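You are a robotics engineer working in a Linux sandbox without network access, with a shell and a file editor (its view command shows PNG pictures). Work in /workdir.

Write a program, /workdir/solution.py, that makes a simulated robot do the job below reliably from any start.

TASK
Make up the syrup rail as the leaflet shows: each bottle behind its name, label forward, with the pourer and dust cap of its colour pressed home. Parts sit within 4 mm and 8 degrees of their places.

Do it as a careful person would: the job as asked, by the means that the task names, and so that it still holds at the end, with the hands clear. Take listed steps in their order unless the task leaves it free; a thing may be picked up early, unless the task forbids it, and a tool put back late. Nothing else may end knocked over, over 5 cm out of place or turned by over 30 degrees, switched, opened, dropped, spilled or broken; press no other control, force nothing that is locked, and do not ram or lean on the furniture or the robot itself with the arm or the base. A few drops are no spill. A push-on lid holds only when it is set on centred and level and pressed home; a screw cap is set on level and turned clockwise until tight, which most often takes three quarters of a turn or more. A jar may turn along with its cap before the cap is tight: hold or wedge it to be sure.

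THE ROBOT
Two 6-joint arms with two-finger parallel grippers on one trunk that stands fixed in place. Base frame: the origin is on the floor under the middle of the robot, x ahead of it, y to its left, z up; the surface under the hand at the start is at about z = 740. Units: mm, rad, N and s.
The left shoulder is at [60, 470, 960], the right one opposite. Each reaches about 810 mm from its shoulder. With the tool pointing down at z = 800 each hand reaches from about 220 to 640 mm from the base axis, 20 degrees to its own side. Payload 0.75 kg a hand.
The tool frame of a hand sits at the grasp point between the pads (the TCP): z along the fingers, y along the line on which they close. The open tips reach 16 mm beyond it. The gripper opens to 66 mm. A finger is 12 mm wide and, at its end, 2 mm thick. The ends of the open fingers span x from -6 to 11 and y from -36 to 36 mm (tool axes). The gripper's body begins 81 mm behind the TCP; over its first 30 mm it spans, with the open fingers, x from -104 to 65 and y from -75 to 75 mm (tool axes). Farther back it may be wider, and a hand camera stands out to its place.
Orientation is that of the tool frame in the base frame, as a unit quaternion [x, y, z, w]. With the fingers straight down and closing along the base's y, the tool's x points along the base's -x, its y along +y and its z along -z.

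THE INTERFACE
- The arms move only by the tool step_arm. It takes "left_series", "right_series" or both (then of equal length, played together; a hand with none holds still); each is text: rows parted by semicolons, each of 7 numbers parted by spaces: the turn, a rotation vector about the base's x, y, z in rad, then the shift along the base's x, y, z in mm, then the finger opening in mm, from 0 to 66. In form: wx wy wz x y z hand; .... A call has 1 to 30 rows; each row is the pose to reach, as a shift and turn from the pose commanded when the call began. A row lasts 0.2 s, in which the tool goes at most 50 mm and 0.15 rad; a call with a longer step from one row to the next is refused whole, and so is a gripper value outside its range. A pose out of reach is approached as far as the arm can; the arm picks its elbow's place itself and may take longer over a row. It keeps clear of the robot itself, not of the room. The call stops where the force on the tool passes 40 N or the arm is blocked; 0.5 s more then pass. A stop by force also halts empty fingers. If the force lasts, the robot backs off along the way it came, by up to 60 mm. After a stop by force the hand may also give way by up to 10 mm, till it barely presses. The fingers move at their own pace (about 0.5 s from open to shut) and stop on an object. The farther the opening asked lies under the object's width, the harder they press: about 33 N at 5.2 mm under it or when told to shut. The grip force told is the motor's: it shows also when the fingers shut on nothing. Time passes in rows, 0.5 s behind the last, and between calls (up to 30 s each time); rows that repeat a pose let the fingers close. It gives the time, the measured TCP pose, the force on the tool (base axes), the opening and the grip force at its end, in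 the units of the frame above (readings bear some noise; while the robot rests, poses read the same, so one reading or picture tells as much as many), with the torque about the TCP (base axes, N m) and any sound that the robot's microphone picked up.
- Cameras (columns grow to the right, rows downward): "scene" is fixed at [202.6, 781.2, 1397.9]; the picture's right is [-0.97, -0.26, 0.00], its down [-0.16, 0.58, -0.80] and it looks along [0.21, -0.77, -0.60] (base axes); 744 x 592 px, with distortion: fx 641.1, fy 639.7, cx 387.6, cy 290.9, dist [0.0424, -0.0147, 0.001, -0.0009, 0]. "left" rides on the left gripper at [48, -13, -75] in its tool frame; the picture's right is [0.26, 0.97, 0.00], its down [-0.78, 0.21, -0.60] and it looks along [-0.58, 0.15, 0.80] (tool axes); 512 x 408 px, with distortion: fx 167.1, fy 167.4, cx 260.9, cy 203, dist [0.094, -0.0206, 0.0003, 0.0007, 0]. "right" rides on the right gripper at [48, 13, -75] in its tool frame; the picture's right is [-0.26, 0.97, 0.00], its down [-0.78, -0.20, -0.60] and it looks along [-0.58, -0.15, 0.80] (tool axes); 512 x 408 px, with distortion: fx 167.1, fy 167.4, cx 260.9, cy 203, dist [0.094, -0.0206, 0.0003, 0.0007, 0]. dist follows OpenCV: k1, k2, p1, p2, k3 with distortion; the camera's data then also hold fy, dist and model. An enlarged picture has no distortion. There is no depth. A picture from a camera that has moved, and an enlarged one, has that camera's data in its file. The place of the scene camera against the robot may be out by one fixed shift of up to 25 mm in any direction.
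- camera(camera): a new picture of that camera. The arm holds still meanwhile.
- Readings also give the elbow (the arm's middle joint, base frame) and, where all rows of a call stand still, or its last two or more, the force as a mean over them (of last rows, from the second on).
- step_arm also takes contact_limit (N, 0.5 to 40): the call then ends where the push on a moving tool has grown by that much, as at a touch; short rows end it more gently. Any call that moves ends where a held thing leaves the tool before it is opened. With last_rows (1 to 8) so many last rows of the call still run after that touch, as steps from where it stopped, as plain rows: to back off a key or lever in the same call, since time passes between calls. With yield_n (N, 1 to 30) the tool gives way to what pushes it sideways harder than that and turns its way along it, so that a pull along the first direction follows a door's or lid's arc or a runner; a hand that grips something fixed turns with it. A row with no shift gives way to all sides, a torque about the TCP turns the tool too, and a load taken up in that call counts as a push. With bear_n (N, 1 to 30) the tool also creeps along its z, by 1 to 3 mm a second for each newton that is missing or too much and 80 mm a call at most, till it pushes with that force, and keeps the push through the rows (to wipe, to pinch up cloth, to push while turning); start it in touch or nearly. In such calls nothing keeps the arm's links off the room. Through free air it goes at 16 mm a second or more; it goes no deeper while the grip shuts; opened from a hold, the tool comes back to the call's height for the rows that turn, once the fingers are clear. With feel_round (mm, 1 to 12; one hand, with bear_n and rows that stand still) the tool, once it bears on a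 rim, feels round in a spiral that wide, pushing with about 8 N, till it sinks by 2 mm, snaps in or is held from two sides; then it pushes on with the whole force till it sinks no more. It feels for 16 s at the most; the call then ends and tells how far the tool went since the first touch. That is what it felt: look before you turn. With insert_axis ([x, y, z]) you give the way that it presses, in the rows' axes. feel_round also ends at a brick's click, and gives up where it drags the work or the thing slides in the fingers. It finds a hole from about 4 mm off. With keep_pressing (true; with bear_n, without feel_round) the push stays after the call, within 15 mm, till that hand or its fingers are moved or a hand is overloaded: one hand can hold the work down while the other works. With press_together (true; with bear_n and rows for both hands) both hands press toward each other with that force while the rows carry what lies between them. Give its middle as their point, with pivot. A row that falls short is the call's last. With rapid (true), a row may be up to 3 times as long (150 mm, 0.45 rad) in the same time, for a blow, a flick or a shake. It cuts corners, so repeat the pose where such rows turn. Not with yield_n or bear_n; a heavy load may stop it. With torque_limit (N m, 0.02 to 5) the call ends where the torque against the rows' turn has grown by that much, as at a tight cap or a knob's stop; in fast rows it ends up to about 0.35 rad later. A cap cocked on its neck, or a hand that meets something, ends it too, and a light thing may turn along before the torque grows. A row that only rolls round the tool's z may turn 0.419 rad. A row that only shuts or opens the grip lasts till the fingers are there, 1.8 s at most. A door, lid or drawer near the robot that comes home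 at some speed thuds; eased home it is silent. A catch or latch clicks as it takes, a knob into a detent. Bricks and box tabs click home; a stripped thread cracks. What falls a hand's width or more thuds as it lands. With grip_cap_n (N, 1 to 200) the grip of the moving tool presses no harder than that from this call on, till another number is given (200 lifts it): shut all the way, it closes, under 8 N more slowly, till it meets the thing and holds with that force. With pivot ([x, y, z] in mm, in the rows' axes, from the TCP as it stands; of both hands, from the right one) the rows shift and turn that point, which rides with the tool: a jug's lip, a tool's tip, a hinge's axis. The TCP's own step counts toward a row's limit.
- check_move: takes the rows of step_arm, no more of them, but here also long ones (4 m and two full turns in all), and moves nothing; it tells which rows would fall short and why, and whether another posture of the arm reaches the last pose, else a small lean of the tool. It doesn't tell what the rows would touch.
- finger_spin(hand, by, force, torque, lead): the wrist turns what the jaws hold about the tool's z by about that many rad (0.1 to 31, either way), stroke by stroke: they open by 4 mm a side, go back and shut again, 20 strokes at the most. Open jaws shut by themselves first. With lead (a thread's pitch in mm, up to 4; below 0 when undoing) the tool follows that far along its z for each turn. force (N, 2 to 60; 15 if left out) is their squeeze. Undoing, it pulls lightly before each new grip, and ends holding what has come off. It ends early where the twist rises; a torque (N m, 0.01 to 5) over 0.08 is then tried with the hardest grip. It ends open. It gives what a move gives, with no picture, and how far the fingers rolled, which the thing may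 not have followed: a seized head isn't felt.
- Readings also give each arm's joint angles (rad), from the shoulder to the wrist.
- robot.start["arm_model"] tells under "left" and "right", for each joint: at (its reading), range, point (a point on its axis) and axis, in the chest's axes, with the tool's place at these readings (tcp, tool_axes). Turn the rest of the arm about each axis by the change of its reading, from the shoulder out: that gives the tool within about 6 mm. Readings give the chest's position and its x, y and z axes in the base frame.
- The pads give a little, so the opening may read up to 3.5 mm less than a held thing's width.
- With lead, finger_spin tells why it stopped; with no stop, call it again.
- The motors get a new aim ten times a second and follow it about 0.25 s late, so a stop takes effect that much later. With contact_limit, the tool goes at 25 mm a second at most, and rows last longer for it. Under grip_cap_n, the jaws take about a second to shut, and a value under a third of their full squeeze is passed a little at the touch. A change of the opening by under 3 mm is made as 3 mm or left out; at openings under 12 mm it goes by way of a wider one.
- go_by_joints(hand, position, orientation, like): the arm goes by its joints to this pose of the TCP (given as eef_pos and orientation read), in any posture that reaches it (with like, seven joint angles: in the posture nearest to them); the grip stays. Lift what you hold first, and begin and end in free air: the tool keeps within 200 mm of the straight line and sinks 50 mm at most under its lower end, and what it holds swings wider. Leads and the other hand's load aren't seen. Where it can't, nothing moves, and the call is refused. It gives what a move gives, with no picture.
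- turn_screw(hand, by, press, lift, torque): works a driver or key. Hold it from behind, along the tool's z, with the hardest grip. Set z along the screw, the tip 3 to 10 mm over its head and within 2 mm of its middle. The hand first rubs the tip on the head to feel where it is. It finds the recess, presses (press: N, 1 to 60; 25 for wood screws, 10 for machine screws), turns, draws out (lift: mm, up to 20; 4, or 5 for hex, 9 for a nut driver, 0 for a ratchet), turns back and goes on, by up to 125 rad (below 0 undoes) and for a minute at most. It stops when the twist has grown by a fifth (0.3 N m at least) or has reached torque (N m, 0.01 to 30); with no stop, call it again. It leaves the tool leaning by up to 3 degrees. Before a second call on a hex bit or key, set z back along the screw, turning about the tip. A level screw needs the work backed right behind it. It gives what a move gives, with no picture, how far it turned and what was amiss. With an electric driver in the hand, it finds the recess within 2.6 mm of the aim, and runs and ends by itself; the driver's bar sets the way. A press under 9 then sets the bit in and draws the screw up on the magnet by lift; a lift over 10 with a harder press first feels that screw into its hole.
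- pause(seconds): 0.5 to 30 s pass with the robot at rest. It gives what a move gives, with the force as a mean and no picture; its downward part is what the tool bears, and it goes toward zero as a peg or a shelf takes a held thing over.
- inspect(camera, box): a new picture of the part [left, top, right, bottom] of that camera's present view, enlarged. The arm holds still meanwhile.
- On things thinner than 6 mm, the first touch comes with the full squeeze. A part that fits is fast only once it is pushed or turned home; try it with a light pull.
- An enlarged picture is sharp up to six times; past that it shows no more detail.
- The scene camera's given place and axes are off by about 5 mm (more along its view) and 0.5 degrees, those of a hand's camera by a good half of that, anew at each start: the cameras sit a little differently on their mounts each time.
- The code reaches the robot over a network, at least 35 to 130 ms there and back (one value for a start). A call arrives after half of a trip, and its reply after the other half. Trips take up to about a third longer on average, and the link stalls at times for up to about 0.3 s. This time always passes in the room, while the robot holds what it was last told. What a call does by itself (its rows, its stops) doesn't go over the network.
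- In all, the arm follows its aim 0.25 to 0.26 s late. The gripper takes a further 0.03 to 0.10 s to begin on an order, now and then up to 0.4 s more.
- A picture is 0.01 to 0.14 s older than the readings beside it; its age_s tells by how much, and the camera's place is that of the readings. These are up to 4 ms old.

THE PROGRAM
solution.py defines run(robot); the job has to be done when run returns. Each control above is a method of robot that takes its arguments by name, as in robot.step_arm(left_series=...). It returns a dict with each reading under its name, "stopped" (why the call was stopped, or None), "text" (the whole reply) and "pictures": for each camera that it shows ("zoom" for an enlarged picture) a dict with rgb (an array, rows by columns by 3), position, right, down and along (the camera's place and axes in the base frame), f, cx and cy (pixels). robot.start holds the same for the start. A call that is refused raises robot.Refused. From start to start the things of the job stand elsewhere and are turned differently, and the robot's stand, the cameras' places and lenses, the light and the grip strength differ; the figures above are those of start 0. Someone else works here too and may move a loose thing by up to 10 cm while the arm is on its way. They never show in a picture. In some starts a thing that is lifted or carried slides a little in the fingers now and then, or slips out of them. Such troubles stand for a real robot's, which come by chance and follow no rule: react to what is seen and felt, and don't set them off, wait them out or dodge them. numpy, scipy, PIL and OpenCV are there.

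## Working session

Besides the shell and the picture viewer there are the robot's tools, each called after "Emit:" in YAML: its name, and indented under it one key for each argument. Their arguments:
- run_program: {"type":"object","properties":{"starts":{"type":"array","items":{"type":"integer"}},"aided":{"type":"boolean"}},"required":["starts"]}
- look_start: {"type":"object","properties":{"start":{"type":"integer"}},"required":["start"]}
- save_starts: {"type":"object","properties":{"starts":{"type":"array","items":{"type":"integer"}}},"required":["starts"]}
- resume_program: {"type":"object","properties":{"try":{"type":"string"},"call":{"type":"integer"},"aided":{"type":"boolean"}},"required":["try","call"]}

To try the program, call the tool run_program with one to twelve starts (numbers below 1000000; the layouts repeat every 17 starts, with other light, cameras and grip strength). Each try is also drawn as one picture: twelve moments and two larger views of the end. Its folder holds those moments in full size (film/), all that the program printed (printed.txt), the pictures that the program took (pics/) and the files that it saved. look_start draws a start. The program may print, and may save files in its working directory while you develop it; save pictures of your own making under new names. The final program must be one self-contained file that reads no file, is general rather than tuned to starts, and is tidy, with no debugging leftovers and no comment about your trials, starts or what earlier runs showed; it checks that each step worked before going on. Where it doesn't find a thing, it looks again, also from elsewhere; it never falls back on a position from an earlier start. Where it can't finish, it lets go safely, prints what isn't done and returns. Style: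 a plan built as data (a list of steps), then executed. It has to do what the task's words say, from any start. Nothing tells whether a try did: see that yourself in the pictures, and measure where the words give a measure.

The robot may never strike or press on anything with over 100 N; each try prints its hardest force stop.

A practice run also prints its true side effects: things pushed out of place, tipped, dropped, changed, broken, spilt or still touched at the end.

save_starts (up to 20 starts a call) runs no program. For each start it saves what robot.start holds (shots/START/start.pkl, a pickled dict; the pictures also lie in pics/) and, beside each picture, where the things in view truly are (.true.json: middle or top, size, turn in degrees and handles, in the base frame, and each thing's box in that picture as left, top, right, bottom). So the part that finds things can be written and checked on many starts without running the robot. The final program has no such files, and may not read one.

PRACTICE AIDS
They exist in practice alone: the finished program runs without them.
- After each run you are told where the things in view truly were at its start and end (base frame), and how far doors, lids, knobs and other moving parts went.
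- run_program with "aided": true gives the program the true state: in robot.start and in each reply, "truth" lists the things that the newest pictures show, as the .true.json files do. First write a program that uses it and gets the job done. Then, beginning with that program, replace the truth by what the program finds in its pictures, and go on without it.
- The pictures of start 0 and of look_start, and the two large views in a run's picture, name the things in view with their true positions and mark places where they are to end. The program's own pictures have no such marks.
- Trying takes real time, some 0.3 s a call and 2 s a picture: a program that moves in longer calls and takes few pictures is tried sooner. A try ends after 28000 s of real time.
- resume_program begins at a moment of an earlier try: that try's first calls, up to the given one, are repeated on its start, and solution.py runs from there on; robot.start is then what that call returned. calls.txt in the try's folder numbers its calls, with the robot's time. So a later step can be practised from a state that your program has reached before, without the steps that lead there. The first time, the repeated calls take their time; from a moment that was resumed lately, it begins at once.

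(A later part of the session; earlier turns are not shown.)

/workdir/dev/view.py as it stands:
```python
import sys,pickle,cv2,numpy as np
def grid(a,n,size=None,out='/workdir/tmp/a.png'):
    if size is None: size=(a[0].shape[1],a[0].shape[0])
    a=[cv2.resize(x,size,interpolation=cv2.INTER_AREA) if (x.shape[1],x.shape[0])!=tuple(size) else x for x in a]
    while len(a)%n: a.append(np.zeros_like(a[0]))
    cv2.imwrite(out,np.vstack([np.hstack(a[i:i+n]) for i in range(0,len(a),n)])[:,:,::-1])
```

```bash
cd /workdir && cat src/e_plan.py src/b_things.py
```

```text
# ---------------------------------------------------------------- planning

BODY = ((-822, -900, -14), (178, 900, 946))
FINGER_BALLS = [(x, y, z, r) for xs, y, z, r in (((-1, 6), 1, 14.5, 1.5), ((-3, 6), 3, 6, 3), ((-5.5, 6.5), 6, -4, 5),
                                                ((-8, 7), 11, -18, 8), ((-12, 10), 15, -35, 11),
                                                ((-17, 14), 18, -55, 13)) for x in xs]
BODY_BALLS = [(x, y, -88, 23) for x in (-20, 10) for y in (-58, -29, 0, 29, 58)] + [
    (35, 0, -108, 22), (-12, 0, -125, 42), (-55, 0, -120, 28), (-92, 0, -117, 36), (0, 0, -165, 42), (0, 0, -200, 42)]


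def hand_balls(hand, opening):
    """Balls that fill the hand, as rows of x, y, z and radius in the tool's frame."""
    finger = np.array(FINGER_BALLS) + [0, opening / 2, 0, 0]
    return np.vstack([finger, finger * [1, -1, 1, 1], BODY_BALLS, (50, 14 * SIDE[hand], -89, 20)])


def part_balls(shape, pose):
    balls = []
    for low, high, radius in shape.rods:
        size = min(radius, (high - low) / 2, 10)
        heights = np.linspace(low + size, high - size, int((high - low) / 22) + 2)
        for centre in ring(8 if radius > size else 1) * (radius - size):
            balls += [np.r_[apply(pose, centre + UP * z), size + 1] for z in heights]
    return np.array(balls)


class Space:
    """What one arm has to keep clear of: the table, the robot, things, and zones given by two corners."""

    def __init__(self, hand, things, zones):
        self.hand = hand
        self.boxes = [(inverse(thing.pose @ frame(thing.shape.middle)), thing.shape.size / 2)
                      for thing in things if not isinstance(thing, Part)]
        self.boxes += [(frame(-np.add(low, high) / 2), np.subtract(high, low) / 2) for low, high in [BODY] + zones]
        rods = [np.r_[apply(thing.pose, UP * (low + high) / 2), thing.pose[:3, 2], radius, (high - low) / 2]
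                for thing in things if isinstance(thing, Part) for low, high, radius in thing.shape.rods]
        rods += [np.r_[SHOULDER[h], UP, 100, 70] for h in HANDS]
        rods.append(np.r_[150, 560 * SIDE[hand], 1250, UP, 230, 230])
        self.rods = np.array(rods)

    def distance(self, points):
        """From points to the nearest thing other than the table."""
        flat = points.reshape(-1, 3)
        middle = (flat.min(0) + flat.max(0)) / 2
        rods = self.rods[(np.abs(self.rods[:, :3] - middle) - (flat.max(0) - middle)).max(1)
                         < norm(self.rods[:, 6:]) + 90]
        along = flat @ rods[:, 3:6].T - (rods[:, :3] * rods[:, 3:6]).sum(1)
        square = (flat ** 2).sum(1)[:, None] - 2 * flat @ rods[:, :3].T + (rods[:, :3] ** 2).sum(1)
        out, beyond = np.sqrt(np.maximum(square - along ** 2, 0)) - rods[:, 6], np.abs(along) - rods[:, 7]
        nearest = np.where((out > 0) & (beyond > 0), np.hypot(out, beyond), np.maximum(out, beyond)).min(1, initial=90)
        for pose, half in self.boxes:
            if norm(np.maximum(np.abs(apply(pose, middle)) - half, 0)) > norm(flat.max(0) - middle) + 90:
                continue
            beyond = np.abs(apply(pose, flat)) - half
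            nearest = np.minimum(nearest, norm(np.maximum(beyond, 0)) + np.minimum(beyond.max(1), 0))
        return nearest.reshape(points.shape[:-1])

    def room(self, q, balls):
        """The least clearance in each posture; the fingertips may come close to what lies under them."""
        tool, points, _ = chain(self.hand, q)
        elbow, wrist = points[:, 2:3], points[:, 3:4]
        centres = np.concatenate([apply(tool, balls[:, :3]), wrist + (elbow - wrist) * np.c_[[0.2, 0.4, 0.6]]], 1)
        radii = np.r_[balls[:, 3], [42] * 3]
        centres[..., 2] += np.where(radii < 4, 8, 0)
        return (np.minimum(self.distance(centres), centres[..., 2] - TABLE) - radii).min(1)

    def route(self, start, goal, balls, upright=None):
        """A short list of postures from start to goal; upright is a tool direction to keep up."""
        hand = self.hand
        ends = forward(hand, np.array([start, goal]))
        poses = forward(hand, start + np.c_[[0, 0.2, 0.4, 0.6, 0.8, 1]] * (goal - start))
        if upright is not None:
            for pose in poses:
                pose[:3, :3] = swing(pose[:3, :3] @ upright, UP) @ pose[:3, :3]
        inward = -level(heading(poses[:, :3, 3] - SHOULDER[hand]))
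        ahead = np.array([-1.0, 0, 0])
        nodes = solve(hand, np.vstack([shifted(poses, UP * up + away) for up in (0, 35, 80, 130, 190)
                                       for away in (0, inward * 60, inward * 140, inward * -70, ahead * 90)]))
        nodes = nodes[usable(nodes)]
        end_room = self.room(np.array([start, goal]), balls)
        least = None if upright is None else min(np.cos(0.2), ends[0, 2, :3] @ upright - 0.01)
        for margin in (20, 9):
            def clear(q):
                tools = forward(hand, q)
                needed = end_room - 1.5 + 0.15 * norm(tools[:, None, :3, 3] - ends[:, :3, 3])
                fine = self.room(q, balls) > np.minimum(needed.min(1), margin)
                return fine if upright is None else fine & (tools[:, 2, :3] @ upright > least)

            path = shortest(hand, np.vstack([start, goal, nodes[clear(nodes)]]), clear)
            if path is not None:
                return path
        raise Trouble("no clear way was found")


def shortest(hand, nodes, clear):
    """The cheapest way from the first node to the second, checking only the edges that it needs."""
    places = forward(hand, nodes)[:, :3, 3]
    lengths = norm(places[:, None] - places) + 90 * np.abs(nodes[:, None] - nodes).max(2)
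    costs, checked = lengths + 40, set()
    for _ in range(2500):
        total, before = dijkstra(costs, indices=1, return_predecessors=True)
        if total[0] > 1e5:
            break
        path = [0]
        while path[-1] != 1:
            path.append(before[path[-1]])
        for i, j in zip(path, path[1:]):
            if (i, j) not in checked:
                shares = np.linspace(0, 1, int(lengths[i, j] / 14) + 3)[1:-1, None]
                if not clear(nodes[i] + shares * (nodes[j] - nodes[i])).all():
                    costs[i, j] = costs[j, i] = 1e6
                    break
                checked.add((i, j))
        else:
            return nodes[path[1:]]
    return None


SPINS = 24
SPUN = frame(0 * UP, turn(2, np.arange(SPINS) * 2 * np.pi / SPINS))
STANDOFF, LIFT, LEG_COST = 60.0, 20.0, 4.0


def backed(tool, by):
    return tool @ frame(-UP * by)


def hold_costs(space, tools, opening, sink):
    """How awkward it is to come to each tool pose with open fingers and to lift there; inf where it can't be done."""
    stages = np.array([tools, backed(tools, STANDOFF / 2), backed(tools, STANDOFF), shifted(tools, UP * (sink + LIFT))])
    q = solve(space.hand, stages)
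    with np.errstate(invalid="ignore"):
        fine = usable(q, 0.03).all(0) & (np.abs(q - q[0]).max((0, -1)) < 0.8) & (tools[..., 2, 2] < 0.1)
    costs = np.full(fine.shape, np.inf)
    if fine.any():
        q = q[:, fine]
        room = space.room(q.reshape(-1, 6), hand_balls(space.hand, opening)).reshape(4, -1).min(0)
        ends = np.maximum(1 - np.minimum(q - JOINT_LOW, JOINT_HIGH - q) / 0.3, 0) ** 2
        strain = 1.5 * ends.sum(2).max(0) + 3 * np.maximum(1 - q[0, :, 2], 0) + 0.15 * np.abs(q[0][:, [3, 5]]).sum(1)
        costs[fine] = np.where(room > 3, strain + np.maximum(18 - room, 0) ** 2 / 45, np.inf)
    return costs


def placing(pose, held, tool, keyed):
    """The tool pose nearest to tool that brings a held part to pose; keyed, in its turn about its axis too."""
    axes = swing(tool[:3, :3] @ held[:3, 2], pose[:3, 2]) @ tool[:3, :3]
    if keyed:
        axes = pose[:3, :3] @ held[:3, :3].T
    return frame(pose[:3, 3] - axes @ held[:3, 3], axes)


class Itinerary:
    """The cheapest way of a part to its home: in one hold, or set down on the way and taken anew.

    stops: pairs of a place where it may be set down and what that costs.
    """

    def __init__(self, part, spaces, stops):
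        self.part, self.spaces = part, spaces
        self.places = [Place(part.pose, sink=part.place.sink), part.home] + [place for place, _ in stops]
        tolls = np.array([np.inf, np.inf] + [toll for _, toll in stops])
        self.grips = part.kind.grips + part.kind.fallen * (not part.upright)
        self.holds = list(itertools.product(spaces, self.grips))
        self.costs = np.stack([self.costs_at(place) for place in self.places], 1)
        costs = self.costs if part.kind is BOTTLES else self.costs.min(2, keepdims=True)
        steps = np.arange(costs.shape[2])
        costs = costs[:, :, (steps[:, None] + steps) % len(steps)]
        extras = LEG_COST + np.array([grip.cost for _, grip in self.holds])[:, None]
        self.onward = np.full((len(self.places), len(steps)), np.inf)
        for _ in range(4):
            self.onward[1, 0] = 0.0
            carried = extras + (costs + self.onward[:, None]).min((1, 3))
            self.onward = tolls[:, None] + (costs + carried[:, None, :, None]).min((0, 2))
        self.onward[1, 0] = 0.0
        totals = self.costs[:, 0] + carried
        hold, spin = np.unravel_index(totals.argmin(), totals.shape)
        self.cost, (self.hand, self.grip) = totals[hold, spin], self.holds[hold]
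        self.held = inverse(SPUN[spin] @ self.grip.tool)

    def costs_at(self, place):
        """The cost of each hold at each spin of the part in a place."""
        grips = self.grips
        tools = place.pose @ SPUN @ np.array([grip.tool for grip in grips])[:, None]
        openings = np.array([grip.opening for grip in grips])
        costs = np.zeros((len(self.spaces), len(grips), SPINS))
        for (k, space), opening in itertools.product(enumerate(self.spaces.values()), set(openings)):
            costs[k, openings == opening] = hold_costs(space, tools[openings == opening], opening, place.sink)
        costs[:, [not self.part.kind.suits(grip, place) for grip in grips]] = np.inf
        return costs.reshape(-1, SPINS)

    def next_stop(self, held, failed):
        """The best place for the part as it now lies in the hand, and its pose there; None if there is none."""
        best, space = (np.inf, None), self.spaces[self.hand]
        for place, onward in sorted(zip(self.places, self.onward), key=lambda entry: entry[1].min()):
            if onward.min() < best[0] and place not in failed and self.part.kind.suits(self.grip, place):
                poses = place.pose @ SPUN
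                totals = onward + hold_costs(space, poses @ inverse(held), self.grip.opening, place.sink)
                if totals.min() < best[0]:
                    best = (totals.min(), (place, poses[totals.argmin()]))
        return best[1]

# ---------------------------------------------------------------- things

SYRUPS = {"green": "mint", "yellow": "honey", "red": "berry", "purple": "violet", "blue": "orgeat"}
LABEL_SPAN = np.radians(70)


class Grip:
    """Where on a part's axis the pads close, how far the hand leans from that axis, and how near its tips."""

    def __init__(self, height, pitch, deep, width, cost):
        self.height, self.pitch, self.width, self.cost = height, pitch, width, cost
        self.opening = min(width + 16, 66)
        self.tool = frame(UP * height, tool_axes(0.0, pitch)) @ frame([-1 - deep / 8, 0, -deep])

    def holds(self, gap):
        return 0.88 * self.width - 2.5 < gap < self.width + 1.6


class Kind:
    """A sort of part.

    lies: the height and tilt at which it lies; likeness: the least score by which it is recognised;
    fallen: further grips for when it has fallen over.
    """

    def __init__(self, name, shape, lies, weight, likeness, grips, fallen=()):
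        self.name, self.shape, self.lies, self.weight, self.likeness = name, shape, lies, weight, likeness
        self.grips, self.fallen = ([Grip(*grip) for grip in rows] for rows in (grips, fallen))

    def suits(self, grip, place):
        """A bottle's neck is no hold where it lies, and from a flat hand at its neck no well can be seen."""
        by_neck = self is BOTTLES and grip in self.grips
        return not by_neck or (place.pose[2, 2] > 0.9 and (grip.pitch < 0.9 or not place.sink))

    def standing(self, spot):
        return Place(frame(np.r_[spot[:2], TABLE]))

    def lying(self, spot, yaw, lies=None):
        height, tilt = lies or self.lies
        return Place(frame(np.r_[spot[:2], TABLE + height], turn(2, yaw) @ turn(1, tilt)) @ frame(-self.shape.middle))

    def askew(self, spot):
        """Places at any tilt, also propped up or on top of something."""
        return [self.lying(spot, yaw, (self.lies[0] + lift, tilt)) for lift in (3, 21)
                for tilt in np.linspace(0, np.pi, 9)
                for yaw in np.linspace(0, 2 * np.pi, 1 + int(20 * np.sin(tilt)), endpoint=False)]


BOTTLES = Kind("bottle", BOTTLE, (25, np.pi / 2), 2.5, 0.5,
               [(135, pitch, 0, 26.4, cost) for pitch, cost in (
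                   (0.5, 0), (0.3, 0.2), (0.75, 0.9), (0, 1.0), (-0.5, 2))]
               + [(125, pitch, 7, 24, cost) for pitch, cost in ((1.0, 3), (1.25, 4))],
               [(80, pitch, 4, 50, 1) for pitch in (0.6, 0.85, 1.1, 1.35, 1.57, -0.85, -1.1)]
               + [(60, pitch, 6, 50, 2) for pitch in (1.85, 2.1, 2.35, 2.6, -1.4, -1.75, -2.05, -2.3, -2.55)])
POURERS = Kind("pourer", POURER, (13.4, np.pi / 2), 0.1, 0.47,
               [(29, pitch, 8, 26.7, cost) for pitch, cost in (
                   (0.5, 0), (0.25, 0.2), (0, 0.5), (0.75, 0.1), (0.95, 0.3), (1.2, 0.6), (1.57, 1.2),
                   (-0.4, 2.5), (-0.95, 2.5), (-1.25, 2), (-1.57, 2))],
               [(44, pitch, 11, 9, 5) for pitch in (0.6, 1.0, 1.57, 2.1, -1.0, -1.57, -2.1)])
CAPS = Kind("dust cap", CAP, (8.2, 1.62), 0.03, 0.72,
            [(16, pitch, 8, 15, cost) for pitch, cost in ((0.5, 0), (0.25, 0.1), (0, 0.4), (0.75, 0.1), (-0.4, 2.5))]
            + [(16, pitch, 11.5, 15, cost) for pitch, cost in (
                (0.9, 0.6), (1.05, 0.6), (1.3, 0.8), (1.57, 1.2), (-0.95, 2.5), (-1.25, 2), (-1.57, 2))],
            [(16, pitch, 11.5, 15, 2) for pitch in (1.9, 2.2, -1.9, -2.2)])


class Thing:
    """Something on the table. It is found when its pose is known, and sure as long as it is seen there."""

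    colour = None

    def __init__(self, name, shape, pose=None):
        self.name, self.shape, self.pose = name, shape, pose
        self.sure, self.searches = False, 0

    @property
    def middle(self):
        return apply(self.pose, self.shape.middle)

    def envelope(self, rim):
        points = apply(self.pose, np.vstack(self.shape.hulls()))
        return points + unit(points - self.middle) * rim


class Place:
    """Where a part can rest: on the table, or in a base, in whose frame its pose then is.

    The part goes in by sink, and what lies under its own height sunk is hidden there.
    """

    def __init__(self, local, base=None, sink=0.0, sunk=-1.0):
        self.local, self.base, self.sink, self.sunk = local, base, sink, sunk

    @property
    def pose(self):
        return self.local if self.base is None else self.on(self.base.pose)

    @property
    def rim(self):
        """The place of a part that has not gone in, but leans in the mouth."""
        return Place(shifted(self.local, UP * 6), self.base, self.sink, self.sunk)

    def leaning(self):
        """Poses in which a part may lean in the mouth."""
        return self.rim.pose @ frame(UP * self.sink, rot(ring(8) * 0.17)) @ frame(-UP * self.sink)

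    def on(self, base_pose):
        """The upright pose under the mouth of a base that stands so."""
        pose = base_pose @ self.local
        return frame(apply(pose, UP * self.sink) - UP * self.sink, turn(2, heading(pose[:3, 0])))


class Part(Thing):
    """A bottle, pourer or cap. A bottle's x points at the middle of its label, to within doubt."""

    def __init__(self, kind, colour, home):
        super().__init__(f"{SYRUPS[colour] if kind is BOTTLES else colour} {kind.name}", kind.shape)
        self.kind, self.colour, self.home = kind, colour, home
        self.place, self.doubt, self.tries = None, np.pi, 0
        self.seated = self.snapped = False

    @property
    def upright(self):
        return self.pose[2, 2] > 0.9

    @property
    def twist(self):
        """By how much it is turned from its home."""
        return wrap(heading(self.pose[:3, 0]) - heading(self.home.pose[:3, 0]))

    def rest(self, place, pose):
        self.place = self.home if place.local is self.home.local else place
        self.pose, self.sure = pose, True
        self.seated &= self.place is self.home
```

```bash
cd /workdir && cat src/d_arm.py src/f_find.py
```

```text
# ---------------------------------------------------------------- arms

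STIFFNESS = np.array([200.0, 265.0, 227.0, 55.0, 115.0, 10.0])


class Trouble(Exception):
    """A step that did not go as it should."""


class Hopeless(Exception):
    """A step that is not worth another try."""


def straight(hand, start, goal):
    """Joint angles along the straight way between two tool poses."""
    count = int(max(norm(goal[:3, 3] - start[:3, 3]) / 15, norm(rotvec(goal[:3, :3] @ start[:3, :3].T)) / 0.1)) + 1
    path = solve(hand, between(start, goal, np.arange(count + 1) / count))
    if not usable(path[1:], -0.06).all() or np.abs(np.diff(path, axis=0)).max() > 1:
        raise Trouble("the straight way is out of reach")
    return path[1:]


class Arm:
    """One arm with its camera. Angles and poses are true ones: readings plus measured offsets.

    part is what its fingers hold, and held is that part's pose in the tool's frame.
    """

    def __init__(self, robot, hand):
        self.robot, self.hand, self.offsets = robot, hand, np.zeros(6)
        self.opening, self.load, self.cast, self.sounds = 66.0, 0.0, np.ones(3), ""
        self.part = self.held = None
        self.learned, self.doubts = np.zeros((2, 6)), np.tile(np.diag([0.004, 0.002]) ** 2, (6, 1, 1))
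        self.read(robot.start)
        self.aim = self.reading + self.lead(self.reading, 0)
        self.wide = robot.start["pictures"][hand]
        self.mount = inverse(self.tool) @ camera_pose(self.wide)

    @property
    def joints(self):
        return self.reading + self.offsets

    @property
    def tool(self):
        return forward(self.hand, self.joints)

    @property
    def balls(self):
        """Balls that fill the hand and what it holds."""
        if self.part is None:
            return hand_balls(self.hand, self.opening)
        return np.vstack([hand_balls(self.hand, self.gap), part_balls(self.part.shape, self.held)])

    def read(self, reply):
        """Takes the joint angles from a reply, sharpened by its finer reading of the tool."""
        hand = self.hand
        q = np.delete(reply[hand + "_joint angles"], 2).astype(float)
        tool, points, axes = chain(hand, q)
        turned = Rotation.from_quat(reply[hand + "_orientation"]).as_matrix() @ tool[:3, :3].T
        slopes = np.c_[np.cross(axes, tool[:3, 3] - points) / 0.12, axes / 0.0008].T
        miss = np.r_[(reply[hand + "_eef_pos"] - tool[:3, 3]) / 0.12, rotvec(turned) / 0.0008]
        self.reading = q + np.linalg.solve(slopes.T @ slopes + np.eye(6) / 0.0006 ** 2, slopes.T @ miss)
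        self.gap, self.force = reply[hand + "_finger_gap"], np.array(reply[hand + "_force"], float)
        self.stopped = reply.get("stopped")
        self.sounds += str(reply.get("heard", ""))

    def call(self, control, **arguments):
        try:
            return getattr(self.robot, control)(**arguments)
        except self.robot.Refused as refusal:
            raise Trouble(f"{control} was refused: {refusal}") from None

    def lead(self, q, direction, push=0.0):
        """How far the command has to lie ahead of each joint: for weight, friction and a push down."""
        tool, points, _ = chain(self.hand, q)
        wrist = levers(self.hand, q, points[..., 3, :], -UP)
        hand = levers(self.hand, q, tool[..., :3, 3], -UP) - wrist
        sag = wrist * [0, 0.048, 0.023, 0, 0, 0] + hand * [0, 0.008, 0.010, 0.04, 0.019, 0]
        friction = np.array([2.2, 8.3, 7.3, 2.2, 4.4, 2.2]) / 1000 + np.abs(wrist) * [0, 0.022, 0, 0, 0, 0]
        bias, extra = self.learned
        give = (wrist + hand) * (push - self.load) / STIFFNESS
        return np.maximum(friction + extra, 0) * direction + bias - sag + give

    def rows_between(self, a, b, length, angle):
        tools = forward(self.hand, a + np.linspace(0, 1, 9)[:, None] * (b - a))
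        shift = norm(np.diff(tools[:, :3, 3], axis=0)).max()
        spin = norm(rotvec(tools[1:, :3, :3] @ np.swapaxes(tools[:-1, :3, :3], 1, 2))).max()
        n = int(max(8 * shift / length, 8 * spin / angle, np.abs(b - a).max() / 0.2)) + 1
        return a + np.arange(1, n + 1)[:, None] / n * (b - a)

    def send(self, commands, **options):
        """Plays joint commands as rows of step_arm; gives the reason if they were stopped."""
        commands = np.vstack([self.rows_between(a, b, 47, 0.14)
                              for a, b in zip(np.vstack([self.aim, commands]), commands)])
        for first in range(0, len(commands), 30):
            part = commands[first:first + 30]
            origin, tools = forward(self.hand, self.aim), forward(self.hand, part)
            rows = np.c_[rotvec(tools[:, :3, :3] @ origin[:3, :3].T), tools[:, :3, 3] - origin[:3, 3],
                         np.full(len(part), self.opening)]
            series = ";".join(" ".join(f"{v:.5f}" for v in row) for row in rows)
            self.read(self.call("step_arm", **{self.hand + "_series": series}, **options))
            self.aim = part[-1]
            if self.stopped or np.abs(self.reading - self.aim).max() > 0.2:
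                self.aim = self.reading + self.lead(self.reading, 0)
                return self.stopped or "it fell short"
        return None

    def follow(self, path, pace=32.0, free=True, ease=False, **options):
        """Goes through a list of joint angles at about pace mm a row; free, it touches nothing."""
        start, commands = self.reading, [self.aim]
        path = np.vstack([start, np.asarray(path) - self.offsets])
        for a, b in zip(path, path[1:]):
            direction = np.clip((b - a) / 0.0015, -1, 1)
            rows = self.rows_between(a, b, pace, min(pace / 290, 0.11))
            commands += list(rows + self.lead(rows, direction))
        last, rest = commands[-1], commands[-2] - commands[-1]
        shares = 0.6 ** np.arange(1, 12 if ease else 2)
        tail = [last + rest * share for share in shares if np.abs(rest).max() * share > 0.0007]
        stopped = self.send(commands[1:-1] + tail + [last, last, path[-1] + self.lead(path[-1], 0)], **options)
        if stopped:
            raise Trouble(f"the {self.hand} arm stopped: {stopped}")
        if free:
            self.learn(path[-1] - self.reading, direction, norm(self.reading - start))

    def learn(self, misses, direction, way):
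        """Corrects each joint's bias and friction by how far it missed its goal: a Kalman filter."""
        self.doubts += np.diag([0.0004 + 0.004 * min(way, 0.7), 0.0003 + 0.001 * min(way, 0.7)]) ** 2
        for k in np.flatnonzero(np.abs(direction) == 1):
            slope = np.array([1, direction[k]])
            gain = self.doubts[k] @ slope / (slope @ self.doubts[k] @ slope + 0.002 ** 2)
            self.learned[:, k] += gain * np.clip(misses[k], -0.012, 0.012)
            self.doubts[k] -= np.outer(gain, slope @ self.doubts[k])

    def bear(self, goal, forces):
        """Aims at a pose while pushing straight down with one force after the other."""
        q = solve(self.hand, goal) - self.offsets
        direction = np.sign(solve(self.hand, shifted(goal, -UP)) - self.offsets - q)
        return self.send([q + self.lead(q, direction, force) for force in forces])

    def move(self, goal, within=None, pace=16.0, **options):
        """Goes straight to a pose; with within, it eases in and corrects until its tip is that near."""
        tip = np.zeros(3) if self.part is None else self.held[:3, 3]
        for _ in range(4 if within else 1):
            self.follow(straight(self.hand, self.tool, goal), pace, ease=bool(within), **options)
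            if not within or norm((apply(self.tool, tip) - apply(goal, tip)) * [1, 1, 0.5]) < within:
                break

    def grip(self, opening, **options):
        self.opening = opening
        self.send(np.tile(self.aim, (3, 1)), **options)
        return self.gap

    def look(self, points=None):
        """A picture from the hand, enlarged to hold the given points if there are any."""
        if points is None:
            picture = self.call("camera", camera=self.hand)["pictures"][self.hand]
        else:
            wide = self.view(self.wide, self.tool)
            pixels = np.clip(wide.pixels(points), 0, wide.size)
            low, high = pixels.min(0), pixels.max(0)
            half = wide.size * np.clip(((high - low) / wide.size).max(), 1 / 6, 0.98) / 2
            middle = np.clip((low + high) / 2, half, wide.size - half)
            box = [int(round(v)) for v in np.r_[middle - half, middle + half]]
            picture = self.call("inspect", camera=self.hand, box=box)["pictures"]["zoom"]
        bright = np.percentile((picture["rgb"][::4, ::4] / self.cast).min(2), 90)
        return self.view(picture, self.tool, self.cast * max(bright, 130))

    def view(self, picture, tool, white=1):
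        view = View(picture, tool @ self.mount, white)
        view.blind = view.paint(Fingers(self.gap), tool, grow=int(3 + view.focal[0] / 150))
        return view

    def balance(self):
        """Takes the camera's colour cast from the white table."""
        view = self.look()
        pixels = view.pixels(FIELD[30:110:2, 80:250:2] + UP * TABLE)
        colours = view.at(view.rgb, pixels)[view.at(~view.blind, pixels)]
        white = self.cast * np.median(colours[colours.min(1) >= np.median(colours.min(1))], 0)
        self.cast = white / white.mean()

    def find_fingers(self):
        """How well the fingers' edges were found, and where they say that the camera sits."""
        fingers = Fingers(self.gap)
        view = self.look(apply(self.tool, np.vstack(fingers.sides([(14, 14, -8), (-14, 0, -8), (0, 0, 30)]))))
        view.blind[:] = False
        fit = Fit(view, fingers, self.tool, (6, 0.0003), search=8)
        return fit.match, inverse(fit.pose) @ view.pose


def calibrate(arms, sightings, rail):
    """Joint offsets, camera tilts and the rail's pose that best explain the rail's sightings."""

    def unpack(x):
        return (frame(rail[:3, 3] + [x[0], x[1], 0], turn(2, x[2]) @ rail[:3, :3]),
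                dict(zip(HANDS, x[3:].reshape(2, 9))))

    def misses(x):
        pose, errors = unpack(x)
        result = [x[3:] / np.tile([0.01, 0.01, 0.01, 0.03, 0.03, 0.04, 0.005, 0.005, 0.005], 2), x[:3] / [300, 300, 1]]
        for hand, reading, seen, root in sightings:
            camera = forward(hand, reading + errors[hand][:6]) @ frame(0 * UP, rot(errors[hand][6:])) @ arms[hand].mount
            found = camera @ seen
            shift = apply(found, RAIL.middle) - apply(pose, RAIL.middle)
            result.append(root @ np.r_[shift, rotvec(found[:3, :3] @ pose[:3, :3].T)])
        return np.concatenate(result)

    x = least_squares(misses, np.zeros(21), loss="soft_l1", x_scale=np.r_[1, 1, [0.003] * 19]).x
    return unpack(x)


def sighting(hand, reading, fit):
    """What calibrate needs of a fit of the rail: its doubt includes the play in the arm."""
    lever = np.cross(np.eye(3), apply(fit.pose, RAIL.middle) - fit.view.eye).T
    play = np.block([[np.eye(3) * 0.7, lever * 0.006], [np.zeros((3, 3)), np.eye(3) * 0.006]])
    doubt = np.linalg.inv(fit.weight) + play @ play.T
    return hand, reading, inverse(fit.view.pose) @ fit.pose, np.linalg.inv(np.linalg.cholesky(doubt))

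# ---------------------------------------------------------------- finding things

CELL, TABLE_DEPTH = 4.0, 580.0
FIELD = np.stack(np.meshgrid(np.arange(180, 860, CELL), np.arange(-760, 760, CELL), [0.0], indexing="ij"), -1)[:, :, 0]


def on_field(image, points):
    index = np.clip((points[..., :2] - FIELD[0, 0, :2]) / CELL + 0.5, 0, np.array(image.shape) - 1).astype(int)
    return image[index[..., 0], index[..., 1]]


def from_above(views, heights, measure, without=(), top=None):
    """A measure of the colour all over the field at some heights: its mean over the views, 0 where unseen.

    With top, only what is seen against the white table counts.
    """
    points = FIELD + UP * (TABLE + np.reshape(heights, (-1, 1, 1, 1)))
    total, count = 0.0, 0.3
    for view in views:
        pixels = view.pixels(points)
        shown = view.at(~view.hidden(without), pixels)
        if top is not None:
            farther = (view.eye[2] - TABLE) / np.maximum(view.eye[2] - points[..., 2:], 1)
            behind = view.eye + (points - view.eye) * farther
            shown &= (on_field(top, behind) > 0) & (top > 0)
        total, count = total + shown * view.at(measure(view.rgb), pixels), count + shown
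    return np.float32(total / count)


def blurred(image, width):
    return cv2.GaussianBlur(image, (0, 0), width / CELL)


def peaks(image, least, spacing):
    """The field's points where an image is highest, best first."""
    image, found = image.copy(), []
    while image.max() > least and len(found) < 16:
        found.append(FIELD[np.unravel_index(image.argmax(), image.shape)] + UP * TABLE)
        image[norm(FIELD[..., :2] - found[-1][:2]) < spacing] = least
    return found


def flat(pose, height):
    """The same pose set level at a height."""
    return frame(np.r_[pose[:2, 3], height], turn(2, heading(pose[:3, 0])))


def bar_guesses(image, size):
    """Likely poses of a bar that lies across the table and is high in the image, the likeliest first."""
    (length, width), guesses = np.array(size[:2]) / 2, []
    span = np.arange(-62, 63) * CELL
    window = np.stack(np.meshgrid(span, span, [0.0], indexing="ij"), -1)[:, :, 0]
    for yaw in np.radians(np.arange(-132, -47, 3)):
        x, y, _ = np.moveaxis(window @ turn(2, yaw), -1, 0)
        within, beyond, beside = np.abs(x) < length, np.abs(np.abs(x) - length - 20) < 14, np.abs(y) < width
        areas = (within & beside, within & (np.abs(y - width - 18) < 12), within & (np.abs(y + width + 22) < 12),
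                 beyond & beside)
        bar, back, front, ends = (cv2.filter2D(image, -1, np.float32(area / area.sum()), borderType=cv2.BORDER_CONSTANT)
                                  for area in areas)
        score = 2.2 * bar - 1.5 * np.maximum(back, front) - 0.7 * ends
        i = np.unravel_index(score.argmax(), score.shape)
        guesses.append((score[i], frame(FIELD[i] + UP * TABLE, turn(2, yaw))))
    guesses.sort(key=lambda guess: -guess[0])
    return [pose for k, (_, pose) in enumerate(guesses)
            if all(norm(pose[:3, 3] - other[:3, 3]) > 30 for _, other in guesses[:k])][:3]


def find_holder(views, shape, without, least):
    """The pose of the rail or the block, or None."""
    height = shape.size[2]
    for guess in bar_guesses(from_above(views, height, darkness, without)[0], shape.size):
        guess = shifted(guess, UP * height)
        near = sorted((view for view in views if view.at(~view.blind, view.pixels(guess[:3, 3]))),
                      key=lambda view: norm(view.eye - guess[:3, 3]))[:4]
        fits = []
        for view in near:
            blind = view.hidden(without)
            fit = Fit(view, shape, guess, (30, 0.1), search=35, blind=blind)
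            fits += [fit] + [Fit(view, shape, fit.pose @ frame(hole), (10, 0.05), search=8, blind=blind)
                             for hole in shape.holes[[1, 3]]]
        fits = [fit for fit in fits if fit.match > least and fit.seen > 0.45]
        if fits:
            return flat(max(fits, key=lambda fit: fit.match * fit.seen ** 0.3).pose, TABLE + height)
    return None


def find_top(views, rail):
    """How far each point of the field lies inside the edge of the white table on which the rail stands."""
    white = cv2.erode(np.uint8(from_above(views, 0, darkness)[0] < -0.4), np.ones((5, 5), np.uint8))
    _, labels = cv2.connectedComponents(white)
    around = (np.abs(apply(inverse(rail), FIELD))[..., :2] < RAIL.size[:2] / 2 + 150).all(-1)
    cells = np.argwhere(np.isin(labels, labels[around & (white > 0)]))[:, ::-1]
    back = cells[:, 1].min() + TABLE_DEPTH / CELL
    top = np.zeros_like(white)
    corners = [[cells[:, 0].min(), back], [cells[:, 0].max(), back]]
    cv2.fillConvexPoly(top, cv2.convexHull(np.int32(np.r_[cells, corners])), 1)
    return cv2.distanceTransform(top, cv2.DIST_L2, 3) * CELL


def find_leaflet(views, rail):
    """The pose of the leaflet: the leaning plane behind the rail on which all views show the same print."""
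    prints = []
    for view in views:
        grey, shown = view.rgb.mean(2), np.float32(~view.blind)
        paper = cv2.GaussianBlur(grey * shown, (0, 0), 6) / (cv2.GaussianBlur(shown, (0, 0), 6) + 1e-3)
        prints.append(np.clip(cv2.GaussianBlur(grey - paper, (0, 0), 1), -0.15, 0.15) * shown)

    def agreement(foot, yaw, reach, step):
        pose = frame(foot, turn(2, yaw)) @ LEAFLET.lean
        across = np.arange(-reach, reach + 1, step)
        points = apply(pose, np.stack(np.meshgrid(across, [0.0], np.arange(15, 295, 9), indexing="ij"), -1)[:, 0])
        values = np.array([view.at(image, view.pixels(points)) for view, image in zip(views, prints)])
        columns = np.cbrt((values.sum(0) ** 2 - (values ** 2).sum(0)).sum(1))
        width = int(LEAFLET.size[0] / step)
        sums = np.convolve(columns, np.hanning(width + 2)[1:-1] ** 0.2, "valid") * step
        return sums.max(), apply(pose, [across[sums.argmax()] + (width - 1) * step / 2, 0, 0]), yaw

    best = max((agreement([rail[0, 3] + behind, 0, TABLE], yaw, 450, 12) for behind in range(40, 280, 12)
                for yaw in np.radians(np.arange(-110, -69, 4))), key=lambda entry: entry[0])
    _, foot, yaw = max((agreement(best[1] + [behind, 0, 0], best[2] + yaw, 270, 4) for behind in range(-8, 9, 4)
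                        for yaw in np.radians(np.arange(-3, 4))), key=lambda entry: entry[0])
    return frame(foot, turn(2, yaw)) @ LEAFLET.lean


def bottle_guesses(views, without, top):
    return peaks(blurred(from_above(views, (15, 45, 75), darkness, without, top).mean(0), 14), 0.3, 48)


def agreed(fits):
    """The place on which fits from several views agree."""
    weights = [np.linalg.inv(np.linalg.inv(fit.weight)[:3, :3] + 4 * np.eye(3)) for fit in fits]
    return np.linalg.solve(sum(weights), sum(w @ fit.pose[:3, 3] for w, fit in zip(weights, fits)))


def read_label(fits, colour):
    """How much of a label of this colour shows on a fitted bottle, its heading and the doubt of that."""
    angles, evidence = np.radians(np.arange(360)), np.zeros(360)
    for fit in fits:
        view, normals = fit.view, level(angles) @ swing(UP, fit.pose[:3, 2]).T
        points = fit.pose[:3, 3] + 25 * normals + np.multiply.outer([42, 45, 58, 75, 79], fit.pose[:3, 2])[:, None]
        across = view.eye - fit.pose[:3, 3]
        across -= fit.pose[:3, 2] * (across @ fit.pose[:3, 2])
        facing = (unit(across - 25 * normals) * normals).sum(1)
        pixels = view.pixels(points)
        shown = view.at(fit.open, pixels)
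        share = (tinted(view.at(view.rgb, pixels), colour) & shown).sum(0) / np.maximum(shown.sum(0), 1)
        evidence += np.clip(facing - 0.25, 0, 1) * (shown.sum(0) > 1) * (2 * share - 1) * view.scale(points[2, 0])
    scores = (np.abs(wrap(angles[:, None] - angles)) < LABEL_SPAN) @ evidence
    scale = np.abs(evidence).max() + 1e-6
    best = angles[scores.argmax()]
    misses = wrap(angles[scores >= scores.max() - 0.8 * scale] - best)
    return np.maximum(evidence, 0).sum() / scale, best + (misses.max() + misses.min()) / 2, np.ptp(misses) / 2 + 0.01


def recognise(view, part, places, blind, loose=False):
    """The score, place and pose of the best of some ways in which a part may rest in the middle of a view.

    The score lies above zero where the part is recognised.
    """
    look, size = GLASS if part.kind is BOTTLES else TINT, part.shape.length / 12
    shows = np.uint8((darkness(view.rgb) > 0 if look == GLASS else tinted(view.rgb, part.colour)) & ~blind)
    if look == GLASS:
        shows = cv2.morphologyEx(shows, cv2.MORPH_CLOSE, np.ones((3, 3)))
        shows = cv2.morphologyEx(shows, cv2.MORPH_OPEN, np.ones((11, 11)))
    count, labels, stats, centres = cv2.connectedComponentsWithStats(shows)
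    if count < 2:
        return -1.0, None, None
    label = 1 + (stats[1:, 4] / (1 + (norm(centres[1:] - view.size / 2) / 100) ** 2)).argmax()
    shows, tries = labels == label, []

    def overlap(pose):
        model = view.paint(part.shape, pose, look) & ~blind
        return (model & shows).sum() / (model | shows).sum()

    for place in places:
        pose = place.pose
        for _ in range(3):
            model = np.argwhere(view.paint(part.shape, pose, look) & ~blind)
            if len(model):
                a, b = view.ground([model.mean(0)[::-1], centres[label]], apply(pose, part.shape.middle)[2])
                pose = shifted(pose, b - a)
        if place.base is None or norm(pose[:3, 3] - place.pose[:3, 3]) < 15:
            tries.append((overlap(pose), place, pose))
    spread = (9, 9, 9, 0.25, 0.25, 0.25) if loose else (size + 2.5, size + 2.5, 2.5, 0.03, 0.03, 0.15)
    fits = [(Fit(view, part.shape, pose, spread, part.colour, size, blind, place.sunk), place)
            for _, place, pose in sorted(tries, key=lambda entry: -entry[0])[:48 if loose else 8]]
    fits.sort(key=lambda entry: -overlap(entry[0].pose) * entry[0].match)
    fits = [(fit.polished(), place) for fit, place in fits[:3]]
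    results = [(min(overlap(fit.pose), 0.9) * fit.match - part.kind.likeness, place, fit.pose) for fit, place in fits]
    return max(results, key=lambda result: result[0], default=(-1.0, None, None))
```

```bash
cd /workdir && cat dev/lg dev/state.py dev/pics.py; dev/lg 031_start63 -A40 "DROP" | cut -c1-200 | head -80
```

```text
#!/bin/bash
# lg RUN PATTERN [grep args]
r=$1; shift
grep -v "REPLY  {" /workdir/runs/$r/log.txt | sed -E 's/ bottle/B/; s/ dust cap/C/; s/ pourer/P/; s/ +/ /g; s/\[ /[/g; s/ \]/]/g' | grep -E "$@" | cut -c1-110
exec(open('/workdir/dev/u.py').read())
import os
note=lambda *a,**k:None
class Arm0:
    def __init__(s,r,h): s.hand=h
Arm=Arm0
def base(run):
    f=f'/workdir/runs/{run}/base.pkl'
    if not os.path.exists(f):
        K=pickle.load(open(f'/workdir/runs/{run}/keep.pkl','rb')); V,rail=sv(run)
        pickle.dump((rail,K[5]['leaflet'],find_top(V,rail),K[6]),open(f,'wb'))
    return pickle.load(open(f,'rb'))
def state(run,t=None):
    rail,leaf,top,H=base(run); T={}
    for tt,n,c,y in H:
        if n not in T or (t is not None and tt<=t): T[n]=(np.array(c),np.radians(y or 0))
    T0={n:(np.array(c),np.radians(y or 0)) for _,n,c,y in H[::-1]}
    b=Bench(None); W=rail@inverse(frame(np.r_[T['bottle rail'][0][:2],772],turn(2,T['bottle rail'][1])))
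    T={n:(apply(W,c),y+heading(W[:3,0])) for n,(c,y) in T.items()}
    b.rail.pose,b.leaflet.pose,b.top=rail,leaf,top
    c,y=T0['blue pourer']; b.block.pose=W@frame(np.r_[c[:2],758],turn(2,y)); b.rail.sure=b.block.sure=b.leaflet.sure=True
    (front, right, _), (_, left, _) = FIELD[top > 0].min(0), FIELD[top > 0].max(0)
    b.zones = [((front + 520, -1200, 700), (1400, 1200, 1600)), ((0, left + 40, 700), (1400, 1200, 900)),((0, -1200, 700), (1400, right - 40, 900))]
    for p in b.parts:
        c,y=T[p.name]
        if c[2]<740+p.kind.lies[0]+3: pl=p.kind.lying(c,y+LIE); p.rest(pl,pl.pose)
        else:
            pl=b.rests(p,c); pl=pl[0] if p.kind is BOTTLES or c[2]<800 else p.home
            p.rest(pl,pl.pose@frame(0*UP,turn(2,y-np.pi/2-heading(pl.pose[:3,0]))))
        p.seated=p.place is p.home
    return b
def seat(p): p.rest(p.home,p.home.pose); p.seated=True
LIE=0
import sys; sys.path.insert(0,'/workdir/dev')
from view import *
import glob
a=[]; d=None
for x in sys.argv[1:]:
    if '_' in x: d=x
    else: a.append(cv2.imread(f'/workdir/runs/{d}/n{int(x):03d}.jpg')[:,:,::-1])
grid(a,min(4,len(a)),(480,383))
348 DROP violetB 
348 FELL ([523.0, -175.0, 820.0], 0) 
348 TROUBLE dropped 
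428 identify violetB -0.48 2 #35
438 identify violetB -0.39 2 #36
506 identify violetB -0.47 2 #37
514 identify violetB -0.4 2 #38
567 identify violetB -0.43 2 #39
578 identify violetB -0.48 2 #40
578 LEG berryB left 0.5 inf 
578 TROUBLE no way was found to take the berryB 
690 identify violetB -0.48 2 #41
698 identify violetB -0.46 2 #42
763 identify violetB -0.48 2 #43
772 identify violetB -0.44 2 #44
825 identify violetB -0.47 2 #45
834 identify violetB -0.47 2 #46
834 LEG berryB left 0.5 inf 
834 TROUBLE no way was found to take the berryB 
857 LEG berryB left 0.5 inf 
857 TROUBLE no way was found to take the berryB 
873 LEG berryB left 0.5 inf 
873 TROUBLE no way was found to take the berryB 
888 LEG mintB left 0.5 inf 
888 TROUBLE no way was found to take the mintB 
908 identify violetB -0.29 2 #47
908 LEG mintB left 0.5 inf 
908 TROUBLE no way was found to take the mintB 
934 identify violetB -0.31 2 #48
934 LEG mintB left 0.5 inf 
934 TROUBLE no way was found to take the mintB 
961 identify violetB -0.3 2 #49
961 LEG mintB left 0.5 inf 
961 TROUBLE no way was found to take the mintB 
988 identify violetB -0.31 2 #50
988 LEG honeyB left 0.5 inf 
988 TROUBLE no way was found to take the honeyB 
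1018 identify violetB -0.46 2 #51
1027 identify violetB -0.47 2 #52
1027 LEG honeyB left 0.5 inf 
1027 TROUBLE no way was found to take the honeyB 
```

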